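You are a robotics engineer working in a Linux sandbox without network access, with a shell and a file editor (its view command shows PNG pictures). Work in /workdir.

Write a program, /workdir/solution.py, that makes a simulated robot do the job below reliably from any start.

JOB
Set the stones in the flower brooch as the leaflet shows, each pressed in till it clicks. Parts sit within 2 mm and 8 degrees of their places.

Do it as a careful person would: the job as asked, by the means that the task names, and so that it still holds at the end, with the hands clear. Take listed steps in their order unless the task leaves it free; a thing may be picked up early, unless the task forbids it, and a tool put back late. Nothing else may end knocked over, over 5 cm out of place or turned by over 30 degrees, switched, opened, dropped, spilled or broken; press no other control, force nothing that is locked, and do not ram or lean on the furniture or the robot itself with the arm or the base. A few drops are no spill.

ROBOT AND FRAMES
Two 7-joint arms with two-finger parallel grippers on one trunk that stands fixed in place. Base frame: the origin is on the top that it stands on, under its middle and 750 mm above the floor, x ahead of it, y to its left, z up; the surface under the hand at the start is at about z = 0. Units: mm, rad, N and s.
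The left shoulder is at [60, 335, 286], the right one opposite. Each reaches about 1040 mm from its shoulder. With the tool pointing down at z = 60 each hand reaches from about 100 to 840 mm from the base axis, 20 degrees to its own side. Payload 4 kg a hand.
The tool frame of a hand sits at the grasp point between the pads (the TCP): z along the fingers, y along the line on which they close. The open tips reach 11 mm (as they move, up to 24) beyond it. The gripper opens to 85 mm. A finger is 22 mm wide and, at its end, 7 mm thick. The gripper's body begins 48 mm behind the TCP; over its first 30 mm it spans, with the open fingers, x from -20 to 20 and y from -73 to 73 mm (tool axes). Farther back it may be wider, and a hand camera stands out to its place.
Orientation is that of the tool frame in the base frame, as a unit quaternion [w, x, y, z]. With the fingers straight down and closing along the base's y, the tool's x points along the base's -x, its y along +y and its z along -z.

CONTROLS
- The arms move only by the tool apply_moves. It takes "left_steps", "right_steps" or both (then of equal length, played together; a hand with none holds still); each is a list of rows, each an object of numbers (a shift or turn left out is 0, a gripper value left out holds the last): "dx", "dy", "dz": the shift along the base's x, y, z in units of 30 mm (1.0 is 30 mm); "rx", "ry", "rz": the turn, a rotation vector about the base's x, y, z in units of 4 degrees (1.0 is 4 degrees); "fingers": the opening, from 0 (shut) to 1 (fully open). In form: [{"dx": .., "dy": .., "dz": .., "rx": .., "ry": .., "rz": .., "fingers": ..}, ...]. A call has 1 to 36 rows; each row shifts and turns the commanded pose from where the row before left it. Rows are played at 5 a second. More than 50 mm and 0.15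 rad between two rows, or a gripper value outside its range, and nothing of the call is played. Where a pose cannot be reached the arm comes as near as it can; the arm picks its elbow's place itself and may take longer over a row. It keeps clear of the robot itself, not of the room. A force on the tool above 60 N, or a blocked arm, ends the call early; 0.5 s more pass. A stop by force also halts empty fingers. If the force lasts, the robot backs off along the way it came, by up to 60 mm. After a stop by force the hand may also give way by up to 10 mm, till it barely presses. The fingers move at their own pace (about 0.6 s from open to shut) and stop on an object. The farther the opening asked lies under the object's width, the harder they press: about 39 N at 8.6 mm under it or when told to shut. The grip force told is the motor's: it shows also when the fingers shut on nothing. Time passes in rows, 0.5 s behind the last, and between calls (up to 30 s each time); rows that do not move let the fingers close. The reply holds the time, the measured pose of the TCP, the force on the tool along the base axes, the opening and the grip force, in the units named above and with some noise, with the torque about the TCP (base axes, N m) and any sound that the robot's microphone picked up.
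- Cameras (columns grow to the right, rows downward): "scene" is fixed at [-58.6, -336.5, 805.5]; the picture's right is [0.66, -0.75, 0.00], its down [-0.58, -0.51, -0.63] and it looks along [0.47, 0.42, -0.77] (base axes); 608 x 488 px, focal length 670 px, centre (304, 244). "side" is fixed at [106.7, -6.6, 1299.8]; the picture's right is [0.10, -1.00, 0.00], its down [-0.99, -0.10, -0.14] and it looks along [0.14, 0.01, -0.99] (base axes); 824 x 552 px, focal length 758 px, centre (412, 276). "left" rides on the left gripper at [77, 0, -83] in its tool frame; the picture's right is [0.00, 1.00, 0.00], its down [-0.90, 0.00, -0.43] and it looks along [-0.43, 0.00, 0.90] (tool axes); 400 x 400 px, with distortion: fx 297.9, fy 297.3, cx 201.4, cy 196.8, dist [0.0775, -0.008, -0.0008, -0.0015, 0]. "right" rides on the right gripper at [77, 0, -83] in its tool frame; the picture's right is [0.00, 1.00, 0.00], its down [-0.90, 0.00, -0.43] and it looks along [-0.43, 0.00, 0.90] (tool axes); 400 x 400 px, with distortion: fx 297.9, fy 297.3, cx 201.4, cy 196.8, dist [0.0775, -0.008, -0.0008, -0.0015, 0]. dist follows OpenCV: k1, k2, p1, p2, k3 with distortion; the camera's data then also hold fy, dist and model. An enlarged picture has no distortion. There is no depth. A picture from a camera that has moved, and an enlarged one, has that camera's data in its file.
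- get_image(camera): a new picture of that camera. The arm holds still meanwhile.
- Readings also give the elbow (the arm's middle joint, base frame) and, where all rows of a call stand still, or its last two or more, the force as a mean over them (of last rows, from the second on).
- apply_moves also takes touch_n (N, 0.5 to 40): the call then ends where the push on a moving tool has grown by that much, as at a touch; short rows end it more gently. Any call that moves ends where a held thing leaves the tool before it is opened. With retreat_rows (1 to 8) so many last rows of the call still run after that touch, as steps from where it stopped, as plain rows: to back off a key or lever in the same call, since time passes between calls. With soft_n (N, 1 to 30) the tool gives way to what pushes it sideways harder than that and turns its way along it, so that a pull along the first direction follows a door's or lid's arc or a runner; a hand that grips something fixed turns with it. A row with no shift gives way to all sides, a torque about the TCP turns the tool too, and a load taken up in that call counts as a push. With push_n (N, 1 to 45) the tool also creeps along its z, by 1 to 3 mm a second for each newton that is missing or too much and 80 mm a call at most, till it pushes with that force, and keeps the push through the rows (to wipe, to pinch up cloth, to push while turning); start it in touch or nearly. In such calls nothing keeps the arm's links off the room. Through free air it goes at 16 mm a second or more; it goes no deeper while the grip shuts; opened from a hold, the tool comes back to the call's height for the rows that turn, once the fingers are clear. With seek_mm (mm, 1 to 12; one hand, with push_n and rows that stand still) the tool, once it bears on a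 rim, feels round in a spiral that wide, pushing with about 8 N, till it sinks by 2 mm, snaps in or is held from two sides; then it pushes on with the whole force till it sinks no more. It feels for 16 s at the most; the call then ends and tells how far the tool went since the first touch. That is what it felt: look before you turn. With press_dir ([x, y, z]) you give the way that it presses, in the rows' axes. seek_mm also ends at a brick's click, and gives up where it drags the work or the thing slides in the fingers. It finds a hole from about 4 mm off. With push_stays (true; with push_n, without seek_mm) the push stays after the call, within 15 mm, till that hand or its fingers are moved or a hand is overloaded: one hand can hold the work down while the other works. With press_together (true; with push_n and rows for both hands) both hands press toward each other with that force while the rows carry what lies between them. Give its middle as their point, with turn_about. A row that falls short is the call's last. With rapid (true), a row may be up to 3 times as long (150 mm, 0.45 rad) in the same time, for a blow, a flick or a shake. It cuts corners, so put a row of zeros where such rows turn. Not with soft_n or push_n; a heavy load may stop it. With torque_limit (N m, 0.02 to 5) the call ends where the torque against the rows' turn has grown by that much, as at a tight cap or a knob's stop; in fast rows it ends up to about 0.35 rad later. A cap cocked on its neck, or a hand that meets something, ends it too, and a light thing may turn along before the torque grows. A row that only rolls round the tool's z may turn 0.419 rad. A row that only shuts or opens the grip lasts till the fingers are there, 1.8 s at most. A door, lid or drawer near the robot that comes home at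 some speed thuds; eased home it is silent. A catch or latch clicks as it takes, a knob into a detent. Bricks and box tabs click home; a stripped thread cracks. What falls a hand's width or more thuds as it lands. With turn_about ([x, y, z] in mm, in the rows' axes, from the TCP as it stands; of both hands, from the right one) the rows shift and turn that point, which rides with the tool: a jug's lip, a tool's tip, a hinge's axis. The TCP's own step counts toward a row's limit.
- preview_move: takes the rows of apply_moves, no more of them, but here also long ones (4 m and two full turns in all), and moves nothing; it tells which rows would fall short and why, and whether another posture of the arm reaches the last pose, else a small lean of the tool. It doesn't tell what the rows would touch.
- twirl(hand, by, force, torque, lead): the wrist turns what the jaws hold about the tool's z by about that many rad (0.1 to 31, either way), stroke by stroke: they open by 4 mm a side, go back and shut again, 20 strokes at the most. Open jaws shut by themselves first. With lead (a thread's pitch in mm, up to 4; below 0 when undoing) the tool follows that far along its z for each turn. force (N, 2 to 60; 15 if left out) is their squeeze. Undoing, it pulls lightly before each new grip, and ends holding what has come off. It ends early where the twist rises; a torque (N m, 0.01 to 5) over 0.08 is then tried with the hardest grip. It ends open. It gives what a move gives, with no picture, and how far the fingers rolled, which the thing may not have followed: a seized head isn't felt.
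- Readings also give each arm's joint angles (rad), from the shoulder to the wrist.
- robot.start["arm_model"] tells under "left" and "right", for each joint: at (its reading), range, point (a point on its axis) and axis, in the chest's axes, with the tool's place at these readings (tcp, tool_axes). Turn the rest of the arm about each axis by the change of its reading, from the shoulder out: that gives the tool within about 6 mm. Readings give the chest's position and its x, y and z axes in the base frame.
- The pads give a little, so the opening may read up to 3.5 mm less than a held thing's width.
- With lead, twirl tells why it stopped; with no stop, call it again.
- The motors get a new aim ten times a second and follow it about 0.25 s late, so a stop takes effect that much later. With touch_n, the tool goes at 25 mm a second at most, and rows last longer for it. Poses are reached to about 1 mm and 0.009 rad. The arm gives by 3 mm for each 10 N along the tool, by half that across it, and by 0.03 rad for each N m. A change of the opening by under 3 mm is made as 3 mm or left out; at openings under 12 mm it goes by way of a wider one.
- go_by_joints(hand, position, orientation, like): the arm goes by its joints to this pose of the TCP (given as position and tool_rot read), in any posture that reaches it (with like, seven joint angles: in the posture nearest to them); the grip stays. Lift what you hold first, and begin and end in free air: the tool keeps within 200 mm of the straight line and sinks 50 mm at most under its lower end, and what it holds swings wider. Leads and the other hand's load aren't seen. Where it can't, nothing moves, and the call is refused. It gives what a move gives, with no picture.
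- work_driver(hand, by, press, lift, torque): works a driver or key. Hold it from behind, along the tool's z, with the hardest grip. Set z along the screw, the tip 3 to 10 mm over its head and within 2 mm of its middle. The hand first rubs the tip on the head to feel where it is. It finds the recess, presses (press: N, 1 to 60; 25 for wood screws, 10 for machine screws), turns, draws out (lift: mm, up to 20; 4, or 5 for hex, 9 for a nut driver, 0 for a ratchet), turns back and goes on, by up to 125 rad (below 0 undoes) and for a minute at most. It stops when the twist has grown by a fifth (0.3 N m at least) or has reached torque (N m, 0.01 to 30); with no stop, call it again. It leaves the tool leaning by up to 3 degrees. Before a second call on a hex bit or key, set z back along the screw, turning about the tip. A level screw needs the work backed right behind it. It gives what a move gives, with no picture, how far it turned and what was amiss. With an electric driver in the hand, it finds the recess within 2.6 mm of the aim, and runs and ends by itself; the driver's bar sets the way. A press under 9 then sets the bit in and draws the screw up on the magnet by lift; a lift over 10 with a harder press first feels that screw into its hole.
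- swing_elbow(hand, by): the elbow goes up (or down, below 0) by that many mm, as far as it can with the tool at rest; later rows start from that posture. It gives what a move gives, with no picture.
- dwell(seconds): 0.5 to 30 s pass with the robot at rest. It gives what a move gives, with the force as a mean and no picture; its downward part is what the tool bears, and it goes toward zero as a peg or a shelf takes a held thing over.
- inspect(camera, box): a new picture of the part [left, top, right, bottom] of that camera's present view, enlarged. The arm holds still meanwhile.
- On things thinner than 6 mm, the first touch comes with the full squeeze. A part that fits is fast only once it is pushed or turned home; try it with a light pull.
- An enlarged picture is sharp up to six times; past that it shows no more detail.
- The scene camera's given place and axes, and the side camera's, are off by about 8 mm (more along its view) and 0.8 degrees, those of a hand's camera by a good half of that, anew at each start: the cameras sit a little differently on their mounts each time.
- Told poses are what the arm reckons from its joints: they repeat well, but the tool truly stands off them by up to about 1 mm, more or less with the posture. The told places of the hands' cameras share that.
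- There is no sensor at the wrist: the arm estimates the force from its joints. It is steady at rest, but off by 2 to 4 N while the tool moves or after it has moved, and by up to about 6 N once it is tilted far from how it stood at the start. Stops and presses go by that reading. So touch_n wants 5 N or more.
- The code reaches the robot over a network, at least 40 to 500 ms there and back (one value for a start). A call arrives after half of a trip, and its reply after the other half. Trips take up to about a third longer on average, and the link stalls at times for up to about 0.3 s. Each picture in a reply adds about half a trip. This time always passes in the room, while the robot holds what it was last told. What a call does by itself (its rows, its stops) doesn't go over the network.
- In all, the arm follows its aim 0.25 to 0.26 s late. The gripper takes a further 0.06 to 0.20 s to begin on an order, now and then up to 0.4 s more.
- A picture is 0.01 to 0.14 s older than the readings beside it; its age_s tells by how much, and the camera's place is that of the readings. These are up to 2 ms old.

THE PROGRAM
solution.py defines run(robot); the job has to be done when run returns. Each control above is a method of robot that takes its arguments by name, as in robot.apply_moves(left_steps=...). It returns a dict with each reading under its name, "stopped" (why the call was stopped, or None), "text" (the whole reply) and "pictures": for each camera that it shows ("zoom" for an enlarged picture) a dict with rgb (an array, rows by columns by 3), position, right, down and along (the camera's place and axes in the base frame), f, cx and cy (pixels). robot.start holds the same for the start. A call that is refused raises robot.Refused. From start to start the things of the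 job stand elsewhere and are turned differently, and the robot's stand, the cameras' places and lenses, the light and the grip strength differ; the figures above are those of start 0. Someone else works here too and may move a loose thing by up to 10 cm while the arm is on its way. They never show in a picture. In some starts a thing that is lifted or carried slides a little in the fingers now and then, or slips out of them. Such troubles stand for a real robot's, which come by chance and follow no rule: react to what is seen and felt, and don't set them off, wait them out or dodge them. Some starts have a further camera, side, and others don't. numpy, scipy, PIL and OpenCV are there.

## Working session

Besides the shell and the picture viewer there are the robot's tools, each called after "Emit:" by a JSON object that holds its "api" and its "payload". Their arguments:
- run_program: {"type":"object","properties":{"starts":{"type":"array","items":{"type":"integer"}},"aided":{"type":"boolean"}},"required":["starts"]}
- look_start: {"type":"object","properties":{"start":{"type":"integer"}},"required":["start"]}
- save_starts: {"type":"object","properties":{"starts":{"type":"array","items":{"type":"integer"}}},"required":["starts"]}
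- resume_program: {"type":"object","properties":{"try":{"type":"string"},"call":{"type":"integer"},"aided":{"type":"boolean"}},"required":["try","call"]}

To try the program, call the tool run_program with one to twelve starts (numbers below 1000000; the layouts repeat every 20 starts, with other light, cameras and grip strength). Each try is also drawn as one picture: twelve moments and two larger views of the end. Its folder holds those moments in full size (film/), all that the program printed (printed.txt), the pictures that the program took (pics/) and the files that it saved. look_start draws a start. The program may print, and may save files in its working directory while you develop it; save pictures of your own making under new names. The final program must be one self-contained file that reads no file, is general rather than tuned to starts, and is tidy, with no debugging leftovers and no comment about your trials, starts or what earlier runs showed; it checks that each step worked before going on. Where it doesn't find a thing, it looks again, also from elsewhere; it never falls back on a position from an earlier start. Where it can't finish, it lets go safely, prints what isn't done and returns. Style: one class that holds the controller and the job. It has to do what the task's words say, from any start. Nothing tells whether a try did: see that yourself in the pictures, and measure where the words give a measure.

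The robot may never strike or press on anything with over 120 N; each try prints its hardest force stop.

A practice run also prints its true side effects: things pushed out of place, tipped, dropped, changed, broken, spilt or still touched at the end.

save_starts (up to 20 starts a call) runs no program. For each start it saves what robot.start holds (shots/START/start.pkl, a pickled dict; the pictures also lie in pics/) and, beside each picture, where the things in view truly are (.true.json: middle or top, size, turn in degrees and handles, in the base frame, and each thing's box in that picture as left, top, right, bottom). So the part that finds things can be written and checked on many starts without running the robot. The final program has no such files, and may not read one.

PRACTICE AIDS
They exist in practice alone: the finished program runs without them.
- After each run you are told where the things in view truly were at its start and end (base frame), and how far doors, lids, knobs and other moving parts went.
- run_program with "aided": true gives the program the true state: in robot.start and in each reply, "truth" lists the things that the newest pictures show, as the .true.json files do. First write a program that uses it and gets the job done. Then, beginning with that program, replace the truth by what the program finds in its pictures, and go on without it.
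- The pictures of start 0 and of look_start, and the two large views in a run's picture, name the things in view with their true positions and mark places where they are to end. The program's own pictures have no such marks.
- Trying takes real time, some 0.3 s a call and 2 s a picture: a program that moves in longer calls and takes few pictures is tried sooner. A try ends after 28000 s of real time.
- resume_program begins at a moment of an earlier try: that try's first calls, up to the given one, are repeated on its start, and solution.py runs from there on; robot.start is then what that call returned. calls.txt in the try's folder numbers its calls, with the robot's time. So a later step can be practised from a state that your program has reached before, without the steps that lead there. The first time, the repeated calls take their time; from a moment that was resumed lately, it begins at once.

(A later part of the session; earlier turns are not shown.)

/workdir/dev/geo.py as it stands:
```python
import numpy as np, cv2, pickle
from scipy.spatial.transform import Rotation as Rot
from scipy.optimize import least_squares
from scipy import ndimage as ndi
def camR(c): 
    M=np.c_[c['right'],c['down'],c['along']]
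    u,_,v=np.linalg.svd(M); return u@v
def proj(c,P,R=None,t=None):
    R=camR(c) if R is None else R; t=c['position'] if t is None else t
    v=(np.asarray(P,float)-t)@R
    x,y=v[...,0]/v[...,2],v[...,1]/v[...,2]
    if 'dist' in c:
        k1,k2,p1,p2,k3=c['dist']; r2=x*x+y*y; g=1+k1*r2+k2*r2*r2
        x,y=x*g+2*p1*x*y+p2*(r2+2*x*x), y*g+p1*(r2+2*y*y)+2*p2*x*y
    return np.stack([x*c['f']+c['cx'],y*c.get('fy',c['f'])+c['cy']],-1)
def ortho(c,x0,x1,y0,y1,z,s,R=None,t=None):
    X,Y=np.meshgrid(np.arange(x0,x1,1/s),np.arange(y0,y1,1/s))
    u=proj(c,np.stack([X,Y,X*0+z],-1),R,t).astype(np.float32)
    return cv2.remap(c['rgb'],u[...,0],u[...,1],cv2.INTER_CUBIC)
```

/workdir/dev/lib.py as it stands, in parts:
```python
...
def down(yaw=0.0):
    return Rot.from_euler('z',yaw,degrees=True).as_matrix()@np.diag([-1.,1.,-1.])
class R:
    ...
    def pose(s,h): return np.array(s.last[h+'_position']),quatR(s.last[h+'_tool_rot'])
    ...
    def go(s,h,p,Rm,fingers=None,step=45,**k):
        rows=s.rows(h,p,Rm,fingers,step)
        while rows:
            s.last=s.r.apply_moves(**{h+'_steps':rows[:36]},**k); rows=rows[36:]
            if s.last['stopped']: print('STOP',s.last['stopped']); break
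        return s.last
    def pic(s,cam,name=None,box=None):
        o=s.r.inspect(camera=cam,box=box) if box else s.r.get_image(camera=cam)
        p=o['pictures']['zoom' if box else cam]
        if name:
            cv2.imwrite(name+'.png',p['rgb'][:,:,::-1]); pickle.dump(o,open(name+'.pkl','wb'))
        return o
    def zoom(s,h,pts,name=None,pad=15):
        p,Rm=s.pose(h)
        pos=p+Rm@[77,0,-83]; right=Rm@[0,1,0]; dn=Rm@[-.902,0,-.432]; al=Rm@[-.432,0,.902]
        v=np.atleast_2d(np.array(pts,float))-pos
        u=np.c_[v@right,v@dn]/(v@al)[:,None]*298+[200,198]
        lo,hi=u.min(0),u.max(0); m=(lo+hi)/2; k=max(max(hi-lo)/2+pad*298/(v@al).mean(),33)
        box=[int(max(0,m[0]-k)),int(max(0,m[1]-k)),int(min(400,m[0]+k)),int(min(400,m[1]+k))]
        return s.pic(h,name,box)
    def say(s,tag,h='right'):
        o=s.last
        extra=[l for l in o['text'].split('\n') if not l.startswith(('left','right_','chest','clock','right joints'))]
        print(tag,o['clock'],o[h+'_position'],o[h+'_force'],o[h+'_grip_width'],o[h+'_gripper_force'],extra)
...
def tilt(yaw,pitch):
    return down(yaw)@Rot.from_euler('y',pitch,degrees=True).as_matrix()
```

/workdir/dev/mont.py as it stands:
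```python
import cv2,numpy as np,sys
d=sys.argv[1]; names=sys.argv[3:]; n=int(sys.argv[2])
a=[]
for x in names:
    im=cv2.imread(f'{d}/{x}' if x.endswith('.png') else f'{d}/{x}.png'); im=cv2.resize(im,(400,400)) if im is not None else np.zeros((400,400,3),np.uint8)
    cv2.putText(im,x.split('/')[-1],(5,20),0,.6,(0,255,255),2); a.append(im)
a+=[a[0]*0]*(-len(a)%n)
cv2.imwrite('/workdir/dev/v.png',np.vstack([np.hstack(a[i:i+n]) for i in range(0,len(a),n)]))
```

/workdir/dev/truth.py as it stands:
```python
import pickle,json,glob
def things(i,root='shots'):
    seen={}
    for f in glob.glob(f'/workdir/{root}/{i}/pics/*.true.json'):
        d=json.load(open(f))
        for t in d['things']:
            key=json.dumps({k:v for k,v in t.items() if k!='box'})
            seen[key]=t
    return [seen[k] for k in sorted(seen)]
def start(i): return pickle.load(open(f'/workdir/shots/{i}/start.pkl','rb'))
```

View /workdir/dev/v.png

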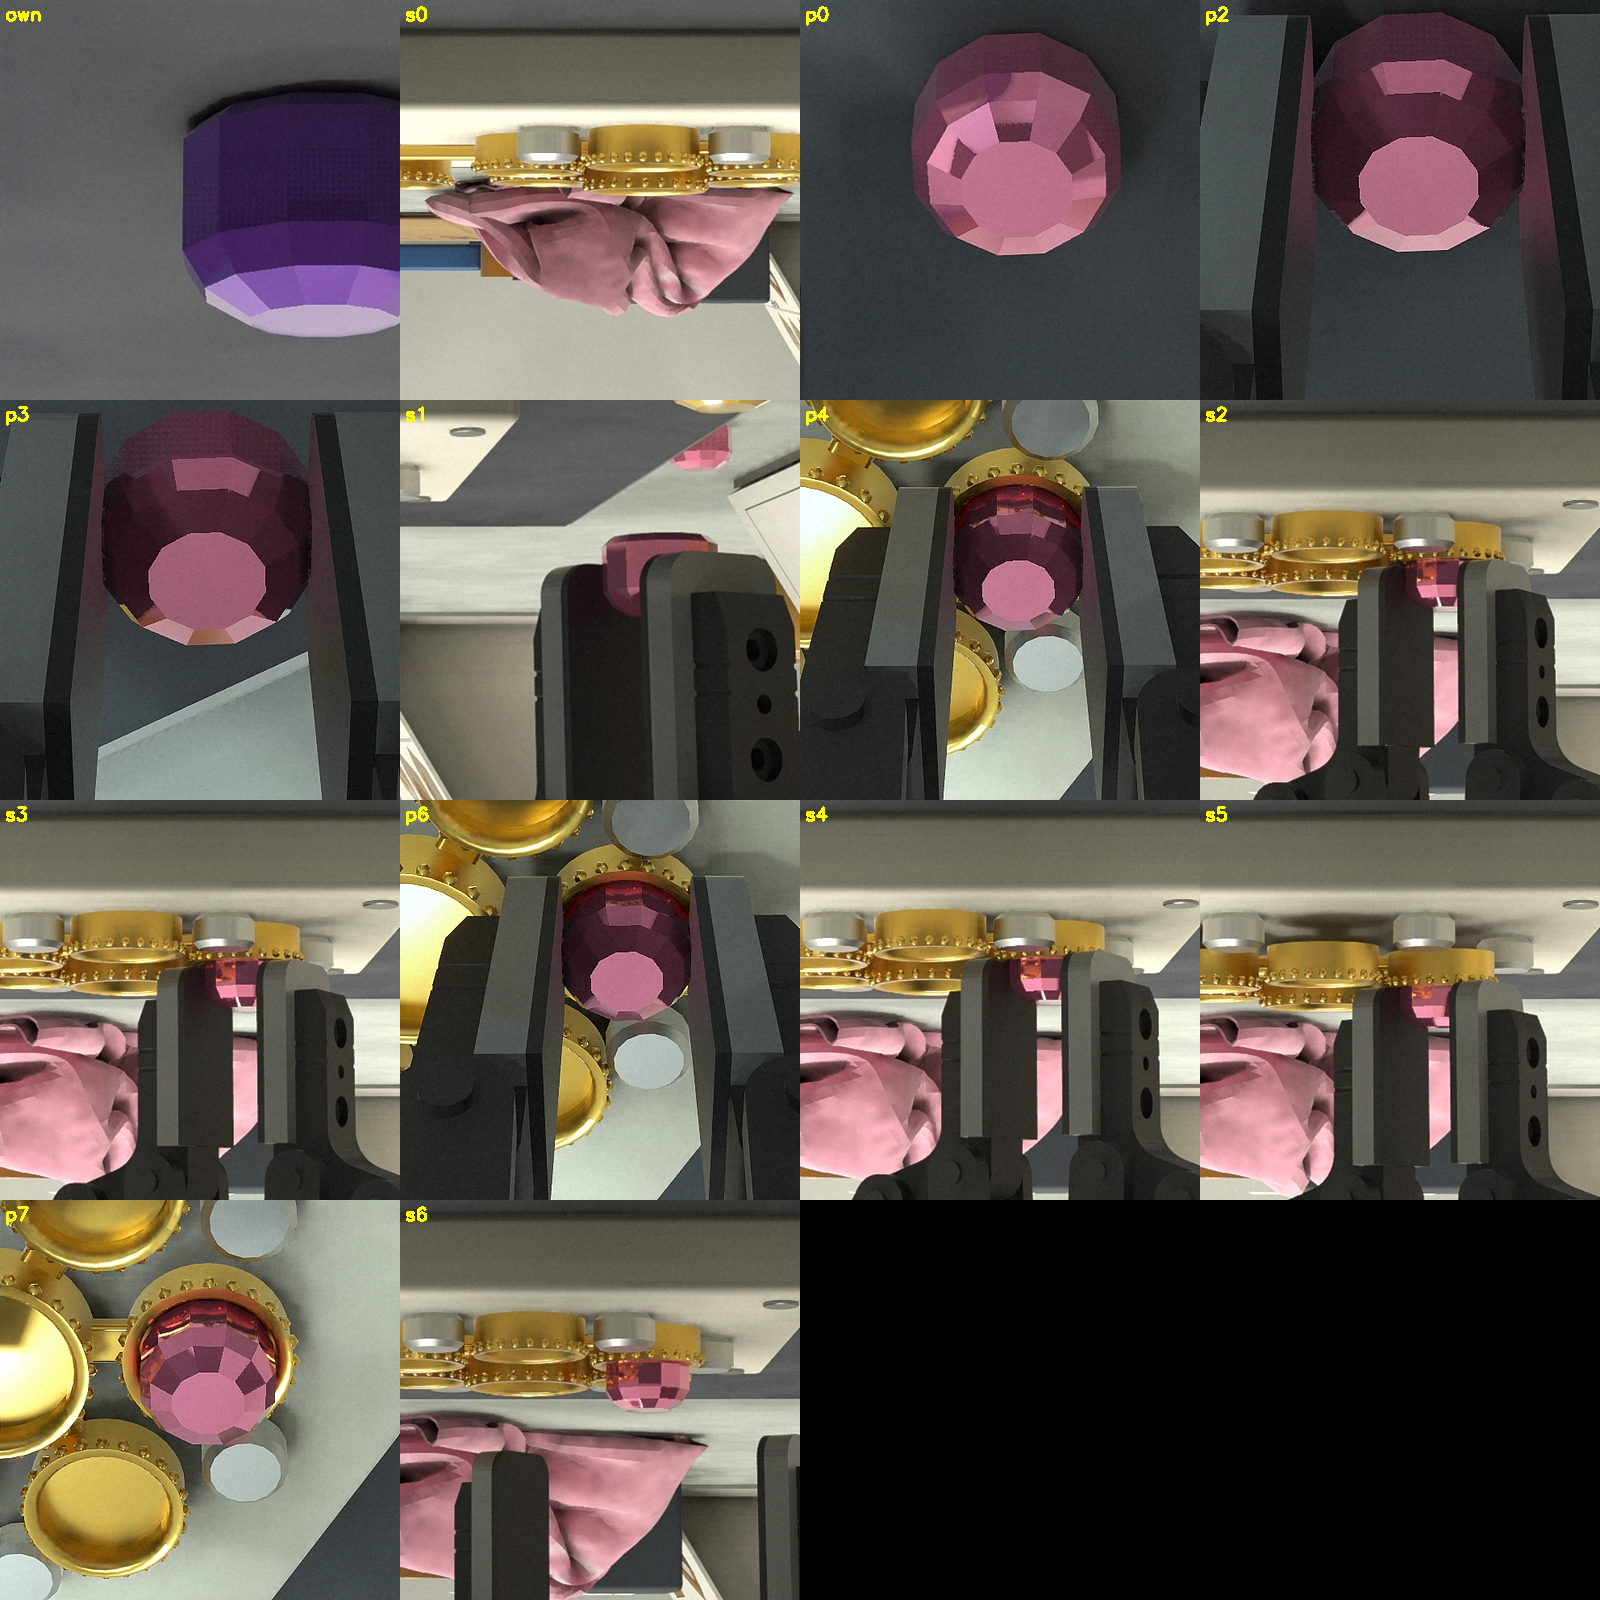

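```bash
cd /workdir; cat dev/lib.py > solution.py; cat >> solution.py <<'E'
def run(robot):
    r=R(robot); h='right'
    def mv(tag,rows,**k):
        r.last=robot.apply_moves(right_steps=rows,**k); r.say(tag)
    r.last=robot.dwell(seconds=0.6); r.say('dwell')
    mv('still',[{}]*3)
    mv('open',[{'fingers':24/85}]+[{}]*3)
    for i in range(5): mv('up5',[{'dz':5/30}])
    mv('up',[{'dz':1}])
    mv('shut',[{'fingers':0}]+[{}]*3)
    c=[329.6,-35.4]
    r.go(h,[*c,75],down(-60),step=15); r.say('over')
    r.go(h,[*c,60],down(-60),step=1,touch_n=5); r.say('touch')
    mv('push',[{}]*6,push_n=30)
    mv('up10',[{'dz':10/30}])
    mv('up10',[{'dz':10/30}])
    r.go(h,[*c,60],down(-60),step=1,touch_n=5); r.say('touch')
    mv('down3',[{'dz':-3/30}])
    mv('down3',[{'dz':-3/30}])
    mv('down3',[{'dz':-3/30}])
    mv('still',[{}]*3)
    mv('up9',[{'dz':9/30}])
    mv('up10',[{'dz':10/30}])
    r.go(h,[*c,50],down(-60),step=1,touch_n=35); r.say('touch35')
    mv('still',[{}]*3)
    mv('up10',[{'dz':10/30}])
    mv('up10',[{'dz':10/30}])
E
```

```text
(no output)
```

Emit:
{"api": "resume_program", "payload": {"try": "004_start0", "call": 32, "aided": true}}

```text
start 0: the program ran to its end; ended at 82 s after 26 calls; force stops 0; side effects: none; picture: runs/005_start0/film.png
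truly, at the start (base frame, mm): petal stone middle [411.0, 174.0, 18.0], turned -179.0 degrees; petal stone middle [229.0, 121.0, 18.0], turned 142.0 degrees; petal stone middle [439.0, -156.0, 6.0], turned -138.0 degrees; petal stone middle [311.0, 155.0, 18.0], turned 45.0 degrees; petal stone middle [376.0, 58.0, 18.0], turned 108.0 degrees; petal stone middle [221.0, 181.0, 18.0], turned -54.0 degrees; centre stone middle [403.0, 3.0, 18.0], turned 171.0 degrees; leaf stone middle [124.0, -10.0, 6.0], turned 106.0 degrees; brooch leaflet middle [578.0, -57.0, 133.0], turned -91.0 degrees; brooch frame middle [286.0, -50.0, 33.0], turned -90.0 degrees; bead hank middle [593.0, 405.0, 17.0], turned 4.0 degrees; brooch work board middle [300.0, -50.0, 17.0], turned -90.0 degrees; sample bead tub middle [590.0, 450.0, 23.0], turned -86.0 degrees; bead hank middle [587.0, 495.0, 17.0], turned 4.0 degrees
truly, at the end (base frame, mm): petal stone middle [411.0, 174.0, 18.0], turned -179.0 degrees; petal stone middle [229.0, 121.0, 18.0], turned 142.0 degrees; petal stone middle [439.0, -156.0, 6.0], turned -138.0 degrees; petal stone middle [311.0, 155.0, 18.0], turned 45.0 degrees; petal stone middle [332.0, -33.0, 38.0], turned 76.0 degrees; petal stone middle [221.0, 181.0, 18.0], turned -54.0 degrees; centre stone middle [403.0, 3.0, 18.0], turned 171.0 degrees; leaf stone middle [124.0, -10.0, 6.0], turned 106.0 degrees; brooch frame middle [288.0, -48.0, 35.0], turned -90.0 degrees; brooch work board middle [300.0, -50.0, 17.0], turned -90.0 degrees; brooch leaflet middle [578.0, -57.0, 133.0], turned -91.0 degrees; bead hank middle [593.0, 405.0, 17.0], turned 4.0 degrees; sample bead tub middle [590.0, 450.0, 23.0], turned -86.0 degrees; bead hank middle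 [587.0, 495.0, 17.0], turned 4.0 degrees
 59.1] [-3.2, -6.6, 29.1] 17.6 18.8 []
open 50.6 [330.2, -33.1, 59.4] [-1.4, -0.5, -0.1] 23.5 0.4 []
up5 51.5 [329.7, -33.3, 58.7] [-3.5, -2.4, 19.1] 24.4 2.5 []
up5 52.4 [329.9, -33.2, 58.8] [-0.7, -0.8, 8.7] 24.0 0.8 []
up5 53.2 [329.4, -33.7, 59.9] [2.1, -0.8, -3.4] 23.5 0.0 []
up5 54.1 [329.2, -33.8, 64.3] [0.7, 0.7, -3.5] 23.5 0.0 []
up5 55.0 [329.2, -35.1, 69.6] [-0.5, 0.2, -2.0] 23.5 0.1 []
up 55.9 [329.1, -34.6, 100.3] [-1.0, -1.2, -1.6] 23.5 0.0 []
shut 57.7 [328.9, -34.4, 99.2] [-1.6, -1.5, -1.6] 0.0 31.2 []
over 59.0 [329.7, -35.6, 75.5] [-0.1, -0.2, -1.3] 0.0 30.9 []
STOP stopped in row 9 (right hand): the force on the tool changed by as much as was asked; the commanded pose now lies on the row's line, as far along as the tool got
touch 61.5 [330.1, -35.5, 69.3] [-0.1, 0.6, 0.1] 0.0 31.5 ["stopped in row 9 (right hand): the force on the tool changed by as much as was asked; the commanded pose now lies on the row's line, as far along as the tool got"]
push 63.4 [330.5, -34.7, 68.3] [-4.4, -5.5, 31.5] 0.0 28.6 []
up10 64.2 [330.5, -34.7, 68.8] [-0.9, -1.7, 8.3] 0.0 29.1 []
up10 65.1 [329.9, -35.1, 75.2] [-0.8, -1.6, -2.7] 0.0 31.3 []
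STOP stopped in row 9 (right hand): the force on the tool changed by as much as was asked; the commanded pose now lies on the row's line, as far along as the tool got
touch 67.6 [329.9, -35.5, 67.9] [-1.7, 1.5, -0.6] 0.0 31.0 ["stopped in row 9 (right hand): the force on the tool changed by as much as was asked; the commanded pose now lies on the row's line, as far along as the tool got"]
down3 68.5 [330.0, -35.2, 67.7] [-2.9, 0.3, 6.1] 0.0 29.3 []
down3 69.3 [330.2, -35.0, 67.5] [-3.7, -0.9, 13.5] 0.0 29.0 []
down3 70.2 [330.3, -35.1, 67.5] [-3.9, -1.9, 17.4] 0.0 29.1 []
still 71.5 [330.3, -35.1, 67.5] [-3.8, -1.7, 17.3] 0.0 28.4 []
up9 72.4 [330.1, -35.4, 68.0] [-0.3, 0.3, 1.5] 0.0 29.0 []
up10 73.2 [329.5, -35.6, 77.9] [0.0, 0.0, -2.3] 0.0 31.2 []
STOP stopped in row 26 (right hand): the force on the tool changed by as much as was asked; the commanded pose now lies on the row's line, as far along as the tool got
touch35 79.1 [330.2, -34.3, 68.0] [0.7, 0.2, 2.7] 0.0 29.1 ["stopped in row 26 (right hand): the force on the tool changed by as much as was asked; the commanded pose now lies on the row's line, as far along as the tool got"]
still 80.3 [330.2, -34.3, 68.0] [0.5, 0.2, 2.4] 0.0 29.3 []
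up10 81.2 [329.9, -35.8, 77.3] [0.2, -1.9, -2.3] 0.0 30.9 []
up10 82.1 [330.4, -35.1, 87.7] [-0.8, -1.4, -2.2] 0.0 31.0 []
```

```bash
cd /workdir; cat dev/lib.py > solution.py; cat >> solution.py <<'E'
def run(robot):
    r=R(robot); h='right'
    def mv(tag,rows,**k):
        r.last=robot.apply_moves(right_steps=rows,**k); print(tag,r.last['right_position'],np.degrees(Rot.from_matrix(r.pose(h)[1]@down(-30).T).as_rotvec()).round(2))
    r.go('left',[330,330,320],down(10))
    def views(name,P,lst):
        for k,(yaw,pitch) in enumerate(lst):
            Rm=tilt(yaw,pitch)
            along=Rm@np.array([-0.432,0,0.902])
            p=np.array(P)-along*185-Rm@np.array([77,0,-83])
            q,_=r.pose(h)
            r.go(h,[q[0],q[1],170],r.pose(h)[1]); r.go(h,[p[0],p[1],170],Rm); r.go(h,p,Rm); r.last=robot.dwell(seconds=0.5)
            r.zoom(h,P,f'{name}{k}',pad=20)
    r.go(h,[300,0,250],down(-30))
    views('c',[403,3,18],[(0,25),(0,0),(-60,-15)])
    views('p',[311,155,18],[(-40,25),(-40,0),(-40,-35),(-100,-35)])
    r.go(h,[250,0,250],down(-180))
    views('l',[124,-10,6],[(-180,25),(-180,0),(-165,-25),(-100,-15)])
    r.go(h,[250,-100,250],down(-150))
    r.go(h,[330,-35,70],down(-30),fingers=0.25)
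    for i in range(3): mv('still',[{}])
    for d in (0.3,0.3,-0.5,-0.5,1,1,-2): mv(f'dx{d}',[{'dx':d/30}])
    for d in (0.3,0.3,-0.5,-0.5,1,1,-2): mv(f'dy{d}',[{'dy':d/30}])
    for d in (5,5,-5,-5): mv(f'dz{d}',[{'dz':d/30}])
    for d in (5,-5): mv(f'dz{d} slow',[{'dz':d/150}]*5)
    for d in (30,-30): mv(f'dz{d}',[{'dz':d/30}]); mv('still',[{}])
    r.go(h,[300,-130,150],down(0),fingers=0.35)
    r.go('left',[300,200,250],down(180)); r.go('left',[300,200,250],down(270)); r.go('left',[300,130,200],tilt(270,-64))
    r.pic('left','hand0'); r.zoom('left',[[300,-130,130],[300,-130,350]],'hand0z')
    r.go(h,[300,-130,150],down(-90))
    r.pic('left','hand1'); r.zoom('left',[[300,-130,130],[300,-130,350]],'hand1z')
E
```

```text
(no output)
```

Emit:
{"api": "run_program", "payload": {"starts": [0], "aided": true}}

```text
start 0: the program ran to its end; ended at 128 s after 96 calls; force stops 0; side effects: none; picture: runs/006_start0/film.png
truly, at the start (base frame, mm): petal stone middle [411.0, 174.0, 18.0], turned -179.0 degrees; petal stone middle [229.0, 121.0, 18.0], turned 142.0 degrees; petal stone middle [439.0, -156.0, 6.0], turned -138.0 degrees; petal stone middle [311.0, 155.0, 18.0], turned 45.0 degrees; petal stone middle [376.0, 58.0, 18.0], turned 108.0 degrees; petal stone middle [221.0, 181.0, 18.0], turned -54.0 degrees; centre stone middle [403.0, 3.0, 18.0], turned 171.0 degrees; leaf stone middle [124.0, -10.0, 6.0], turned 106.0 degrees; brooch leaflet middle [578.0, -57.0, 133.0], turned -91.0 degrees; brooch frame middle [286.0, -50.0, 33.0], turned -90.0 degrees; bead hank middle [593.0, 405.0, 17.0], turned 4.0 degrees; brooch work board middle [300.0, -50.0, 17.0], turned -90.0 degrees; sample bead tub middle [590.0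, 450.0, 23.0], turned -86.0 degrees; bead hank middle [587.0, 495.0, 17.0], turned 4.0 degrees
truly, at the end (base frame, mm): petal stone middle [411.0, 174.0, 18.0], turned -179.0 degrees; petal stone middle [229.0, 121.0, 18.0], turned 142.0 degrees; petal stone middle [439.0, -156.0, 6.0], turned -138.0 degrees; petal stone middle [311.0, 155.0, 18.0], turned 45.0 degrees; petal stone middle [376.0, 58.0, 18.0], turned 108.0 degrees; petal stone middle [221.0, 181.0, 18.0], turned -54.0 degrees; centre stone middle [403.0, 3.0, 18.0], turned 171.0 degrees; leaf stone middle [124.0, -10.0, 6.0], turned 106.0 degrees; brooch frame middle [286.0, -50.0, 33.0], turned -90.0 degrees; brooch work board middle [300.0, -50.0, 17.0], turned -90.0 degrees; brooch leaflet middle [578.0, -57.0, 133.0], turned -91.0 degrees; bead hank middle [593.0, 405.0, 17.0], turned 4.0 degrees
still [330.9, -35.5, 69.2] [ 0.03  0.11 -0.02]
still [330.9, -35.4, 69.3] [ 0.03  0.11 -0.02]
still [330.9, -35.4, 69.3] [ 0.03  0.11 -0.02]
dx0.3 [330.9, -35.4, 69.2] [ 0.03  0.11 -0.02]
dx0.3 [330.9, -35.4, 69.3] [ 0.03  0.11 -0.02]
dx-0.5 [330.9, -35.4, 69.3] [ 0.03  0.11 -0.02]
dx-0.5 [330.9, -35.4, 69.3] [ 0.03  0.11 -0.02]
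dx1 [330.9, -35.4, 69.3] [ 0.03  0.11 -0.02]
dx1 [332.4, -35.7, 69.5] [ 0.03  0.11 -0.02]
dx-2 [330.7, -35.6, 69.2] [ 0.03  0.11 -0.02]
dy0.3 [331.0, -35.6, 69.4] [ 0.03  0.11 -0.02]
dy0.3 [330.9, -35.6, 69.3] [ 0.03  0.11 -0.02]
dy-0.5 [331.0, -35.6, 69.3] [ 0.03  0.11 -0.02]
dy-0.5 [331.0, -35.6, 69.3] [ 0.03  0.11 -0.02]
dy1 [330.9, -35.6, 69.3] [ 0.03  0.11 -0.02]
dy1 [330.6, -33.9, 69.1] [ 0.03  0.11 -0.02]
dy-2 [330.3, -35.9, 69.1] [ 0.03  0.11 -0.02]
dz5 [330.5, -36.0, 74.9] [ 0.    0.   -0.02]
dz5 [330.1, -36.6, 79.3] [ 0.03  0.11 -0.02]
dz-5 [330.3, -35.8, 74.3] [ 0.03  0.11 -0.13]
dz-5 [329.7, -36.3, 69.7] [ 0.03  0.11 -0.02]
dz5 slow [330.3, -36.1, 74.8] [ 0.03  0.11 -0.02]
dz-5 slow [330.2, -35.9, 69.2] [ 0.03  0.11 -0.02]
dz30 [329.9, -36.3, 99.9] [ 0.14  0.08 -0.02]
still [330.0, -36.3, 99.4] [ 0.03  0.11 -0.02]
dz-30 [331.1, -36.2, 69.2] [-0.08  0.14 -0.13]
still [330.9, -36.1, 69.6] [ 0.03  0.11 -0.02]
```

```bash
cd /workdir; python3 dev/mont.py runs/006_start0 5 c0 c1 c2 p0 p1 p2 p3 l0 l1 l2 l3 hand0 hand0z hand1 hand1z
```

```text
(no output)
```

View /workdir/dev/v.png

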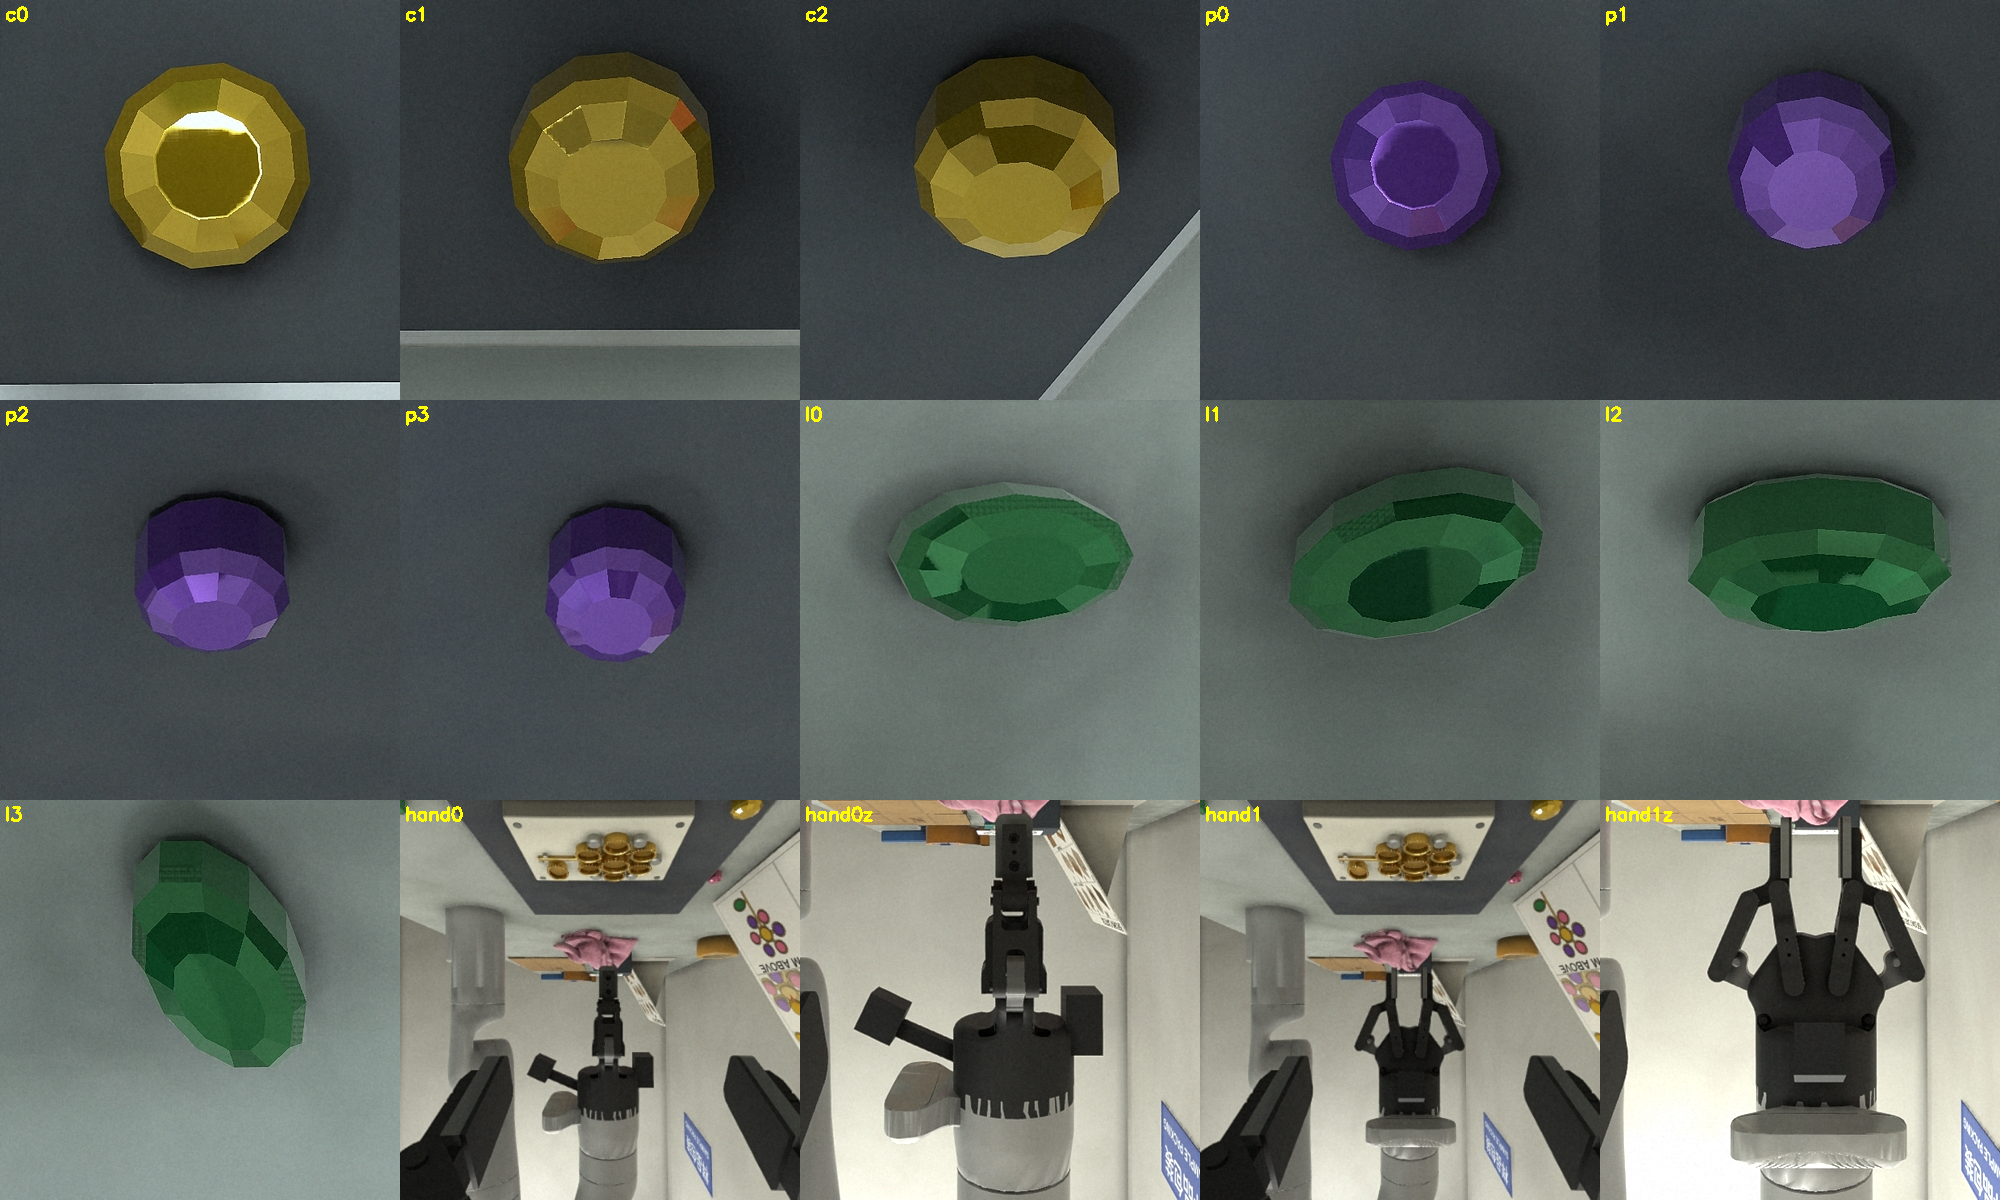

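```bash
cd /workdir/dev; cat > mast.py <<'E'
from geo import *
from truth import *
ims=[]
for i,cam in ((16,'side'),(7,'side'),(17,'side'),(6,'side'),(15,'side'),(4,'side'),(0,'side'),(13,'scene')):
    c=start(i)['pictures'][cam]
    # rectify on the plane y=0 (or z=90 for top views)
    if abs(c['along'][2])>0.93:
        im=ortho(c,-200,200,-200,200,90,1.25)[::-1]; 
    else:
        X,Z=np.meshgrid(np.arange(-200,200,.8),np.arange(380,-20,-.8))
        u=proj(c,np.stack([X,X*0,Z],-1)).astype(np.float32); im=cv2.remap(c['rgb'],u[...,0],u[...,1],cv2.INTER_CUBIC)
    im=np.ascontiguousarray(im[:,:,::-1]); im=cv2.convertScaleAbs(im,alpha=1.4)
    for k in range(0,500,125): cv2.line(im,(k,0),(k,500),(0,255,255),1); cv2.line(im,(0,k+100),(500,k+100),(0,255,255),1)
    cv2.putText(im,f"{i} {c['position'].round()}",(5,20),0,.6,(0,0,255),2); ims.append(im)
cv2.imwrite('v.png',np.vstack([np.hstack(ims[:4]),np.hstack(ims[4:])]))
# leaflets
out=[]
for i in range(20):
    s=start(i)['pictures']; t=[t for t in things(i) if t['name']=='brooch leaflet'][0]
    a=np.radians(t['yaw']+90); ex=np.array([np.cos(a),np.sin(a),0]); ey=np.array([-np.sin(a),np.cos(a),0])
    foot=np.array([*t['centre'][:2],0])-96*ex; up=ex*np.sin(np.radians(27))+[0,0,np.cos(np.radians(27))]
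    U,V=np.meshgrid(np.arange(-40,-215,-1.),np.arange(150,-10,-1.))
    P=foot+U[...,None]*ey+V[...,None]*up; best=None
    for n,c in s.items():
        u=proj(c,P).astype(np.float32); im=cv2.remap(c['rgb'],u[...,0],u[...,1],cv2.INTER_CUBIC)
        h=cv2.cvtColor(im,cv2.COLOR_RGB2HSV); sc=((h[...,1]>90)&(h[...,2]>50)).sum()*(1 if (im.sum(2)>150).mean()>.85 else .5)
        if best is None or sc>best[0]: best=(sc,im)
    im=np.ascontiguousarray(best[1][:,:,::-1]); cv2.putText(im,str(i),(5,150),0,.6,(0,0,255),2); out.append(im)
cv2.imwrite('v2.png',np.vstack([np.hstack(out[k:k+7]+[out[0]*0]*(k+7-20 if k+7>20 else 0)) for k in (0,7,14)]))
E
python3 mast.py
```

```text
(no output)
```

View /workdir/dev/v.png

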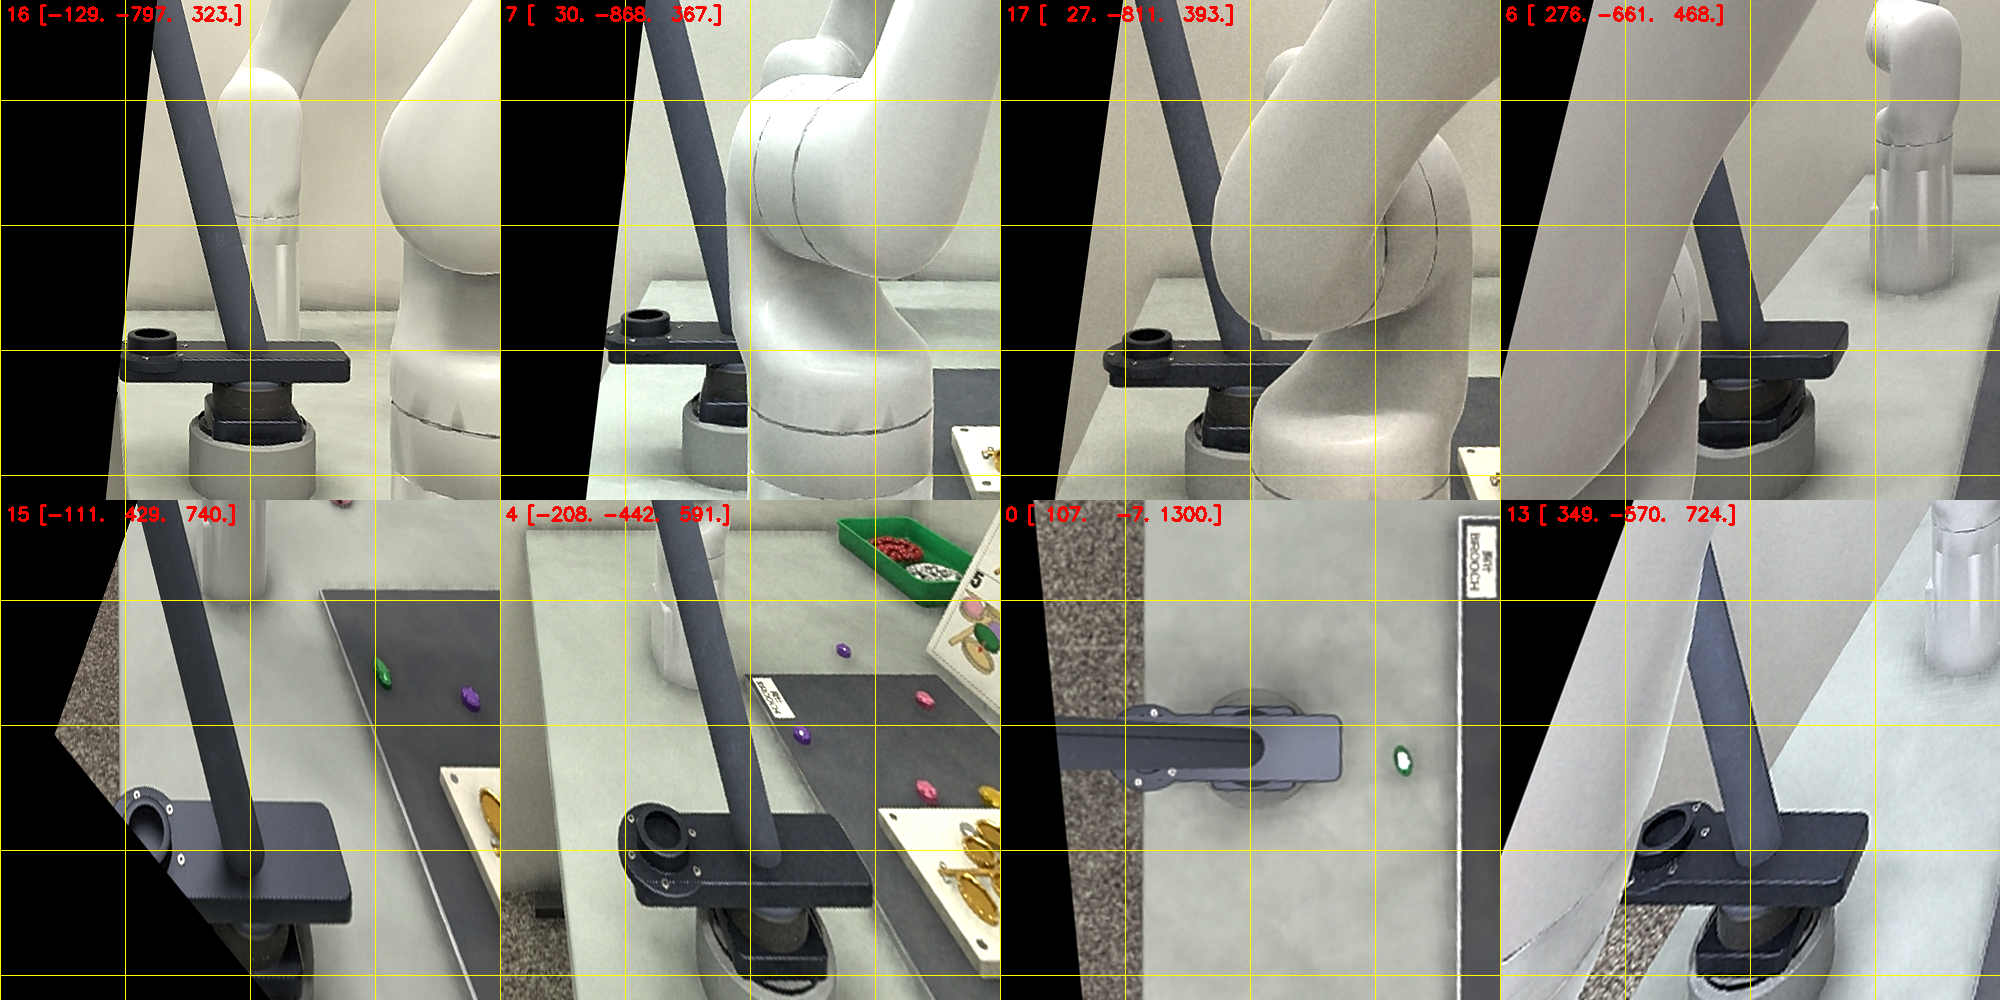

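View /workdir/dev/v2.png

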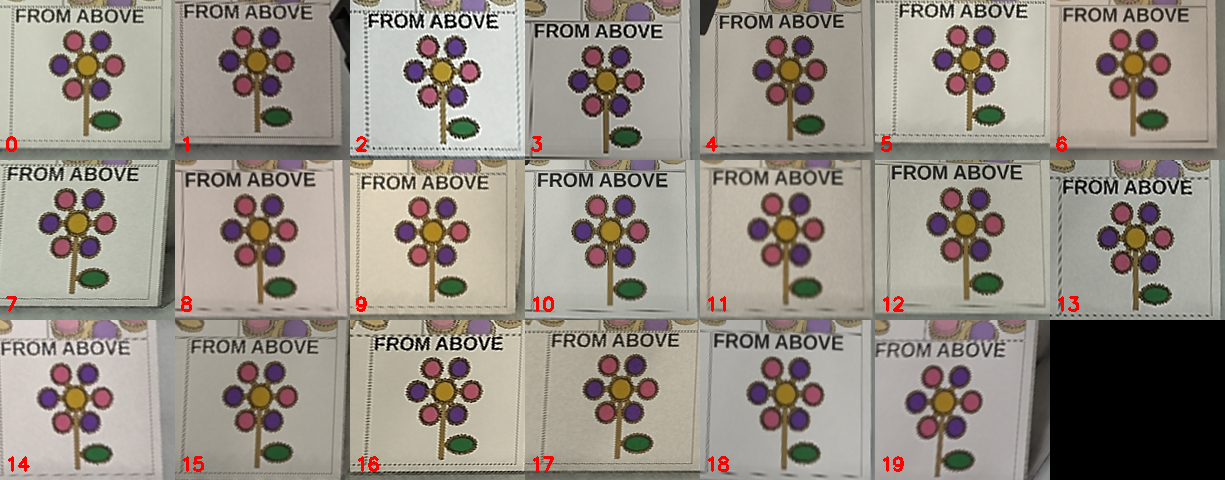

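```bash
cd /workdir/dev; cat > prof.py <<'E'
from geo import *
obs,cal=pickle.load(open('ba.pkl','rb'))
dR=Rot.from_rotvec(cal[:3]).as_matrix()
def load(n):
    c=pickle.load(open(f'../runs/006_start0/{n}.pkl','rb'))['pictures']['zoom']; R=camR(c)
    return c,R@dR,c['position']+R@cal[3:6]
a=np.radians(np.arange(12)*30)
def verts(rx,ry,prof): return np.array([[ [rx*k*np.cos(t),ry*k*np.sin(t),z] for t in a] for k,z in prof])
def edges(V,eye):
    n=len(V); Vn=np.roll(V,-1,1)
    N=np.cross(Vn[:-1]-V[:-1],V[1:]-V[:-1]); vis=((eye-V[:-1])*N).sum(2)>0
    vis=np.vstack([[eye[2]<V[0,0,2]]*12,vis,[eye[2]>V[-1,0,2]]*12])
    ring=vis[:-1]|vis[1:]; rib=vis[1:-1]|np.roll(vis[1:-1],1,1)
    return ring,rib
def samples(V,ring,rib):
    Vn=np.roll(V,-1,1)
    A=np.vstack([V[ring],V[:-1][rib]]);B=np.vstack([Vn[ring],V[1:][rib]])
    return np.vstack([A*t+B*(1-t) for t in (.3,.7)]),np.vstack([B-A]*2)
for name,n,P,rx,ry,yaw in (('p',4,[311,155,12],9,9,45),('c',3,[403,3,12],11,11,171),('l',4,[124,-10,0],14,8,106)):
    views=[load(f'{name}{k}') for k in range(n)]
    p=np.r_[P,np.radians(yaw),rx,ry,.95,.5,7.5,.86,10.3,.52,12.5,np.zeros(2*n)]
    p0=p.copy()
    def model(p):
        V=verts(p[4],p[5],[(p[6],0),(1,p[7]),(1,p[8]),(p[9],p[10]),(p[11],p[12])]); return V,Rot.from_euler('z',p[3]).as_matrix()
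    for reach in (2,1.5,1.2,1,.8,.6,.5,.4,.3,.3,.2,.2):
        data=[]
        for k,(c,R,t) in enumerate(views):
            V,Z=model(p); o=p[:3]+R[:,:2]@p[13+2*k:15+2*k]; eye=Z.T@(t-o); ring,rib=edges(V,eye)
            S,T=samples(V,ring,rib); S=S@Z.T+o; T=T@Z.T; N=np.cross(T,S-t); N/=np.linalg.norm(N,axis=1)[:,None]; T/=np.linalg.norm(T,axis=1)[:,None]
            s=np.linspace(-reach,reach,41); im=cv2.GaussianBlur(c['rgb'].astype(np.float32),(0,0),1.)
            pr=0
            for d in (-.3,0,.3):
                u=proj(c,S[:,None]+s[None,:,None]*N[:,None]+d*T[:,None],R,t).astype(np.float32); pr=pr+cv2.remap(im,u[...,0],u[...,1],1)/3
            g=np.linalg.norm(np.gradient(pr,s,axis=1),axis=2); j=(np.sqrt(g)*np.exp(-.5*(s/reach)**2)).argmax(1); w=np.clip(g[np.arange(len(j)),j]/40-.4,0,1)
            data.append((ring,rib,N,((S+s[j,None]*N)*N).sum(1),w))
        def res(q):
            V,Z=model(q); out=[]
            for k,((c,R,t),(ring,rib,N,b,w)) in enumerate(zip(views,data)):
                S,_=samples(V,ring,rib); out.append(w*(((S@Z.T+q[:3]+R[:,:2]@q[13+2*k:15+2*k])*N).sum(1)-b))
            return np.r_[np.concatenate(out),q[13:]*.3,(q[4:13]-p0[4:13])*np.array([.1,.1,3,.3,.1,1,.1,1,.1])*(10 if reach>.7 else 1)]
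        p=least_squares(res,p,loss='cauchy',f_scale=reach/4).x
    print(name,p[:3].round(2),np.degrees(p[3]).round(1),p[4:13].round(3),p[13:].round(2))
    ims=[]
    for k,(c,R,t) in enumerate(views):
        V,Z=model(p); o=p[:3]+R[:,:2]@p[13+2*k:15+2*k]; S,_=samples(V,*edges(V,Z.T@(t-o))); im=c['rgb'][:,:,::-1].copy()
        for u in proj(c,S@Z.T+o,R,t): cv2.circle(im,tuple(np.round(u).astype(int)),1,(0,0,255),-1)
        cv2.imwrite(f'f_{name}{k}.png',im)
E
python3 prof.py; python3 mont.py . 4 f_p0 f_p1 f_p2 f_p3 f_l1 f_l2 f_c1 f_c2
```

```text
p [311.08 154.47  13.07] 44.9 [ 9.002  8.964  0.946  0.502  7.733  0.841 10.106  0.52  11.834] [-0.09  0.02  0.07 -0.02  0.16  0.08 -0.25  0.2 ]
c [402.97   2.79  13.5 ] 170.9 [10.955 10.957  0.95   0.527  7.745  0.839 10.053  0.519 11.762] [-0.03  0.09  0.07  0.02 -0.33  0.  ]
l [123.34 -10.26   1.24] 106.8 [13.921  7.799  0.934  1.064  8.232  0.839 10.543  0.52  12.26 ] [-0.32 -0.12 -0.01  0.02  0.12 -0.06  0.16  0.06]
```

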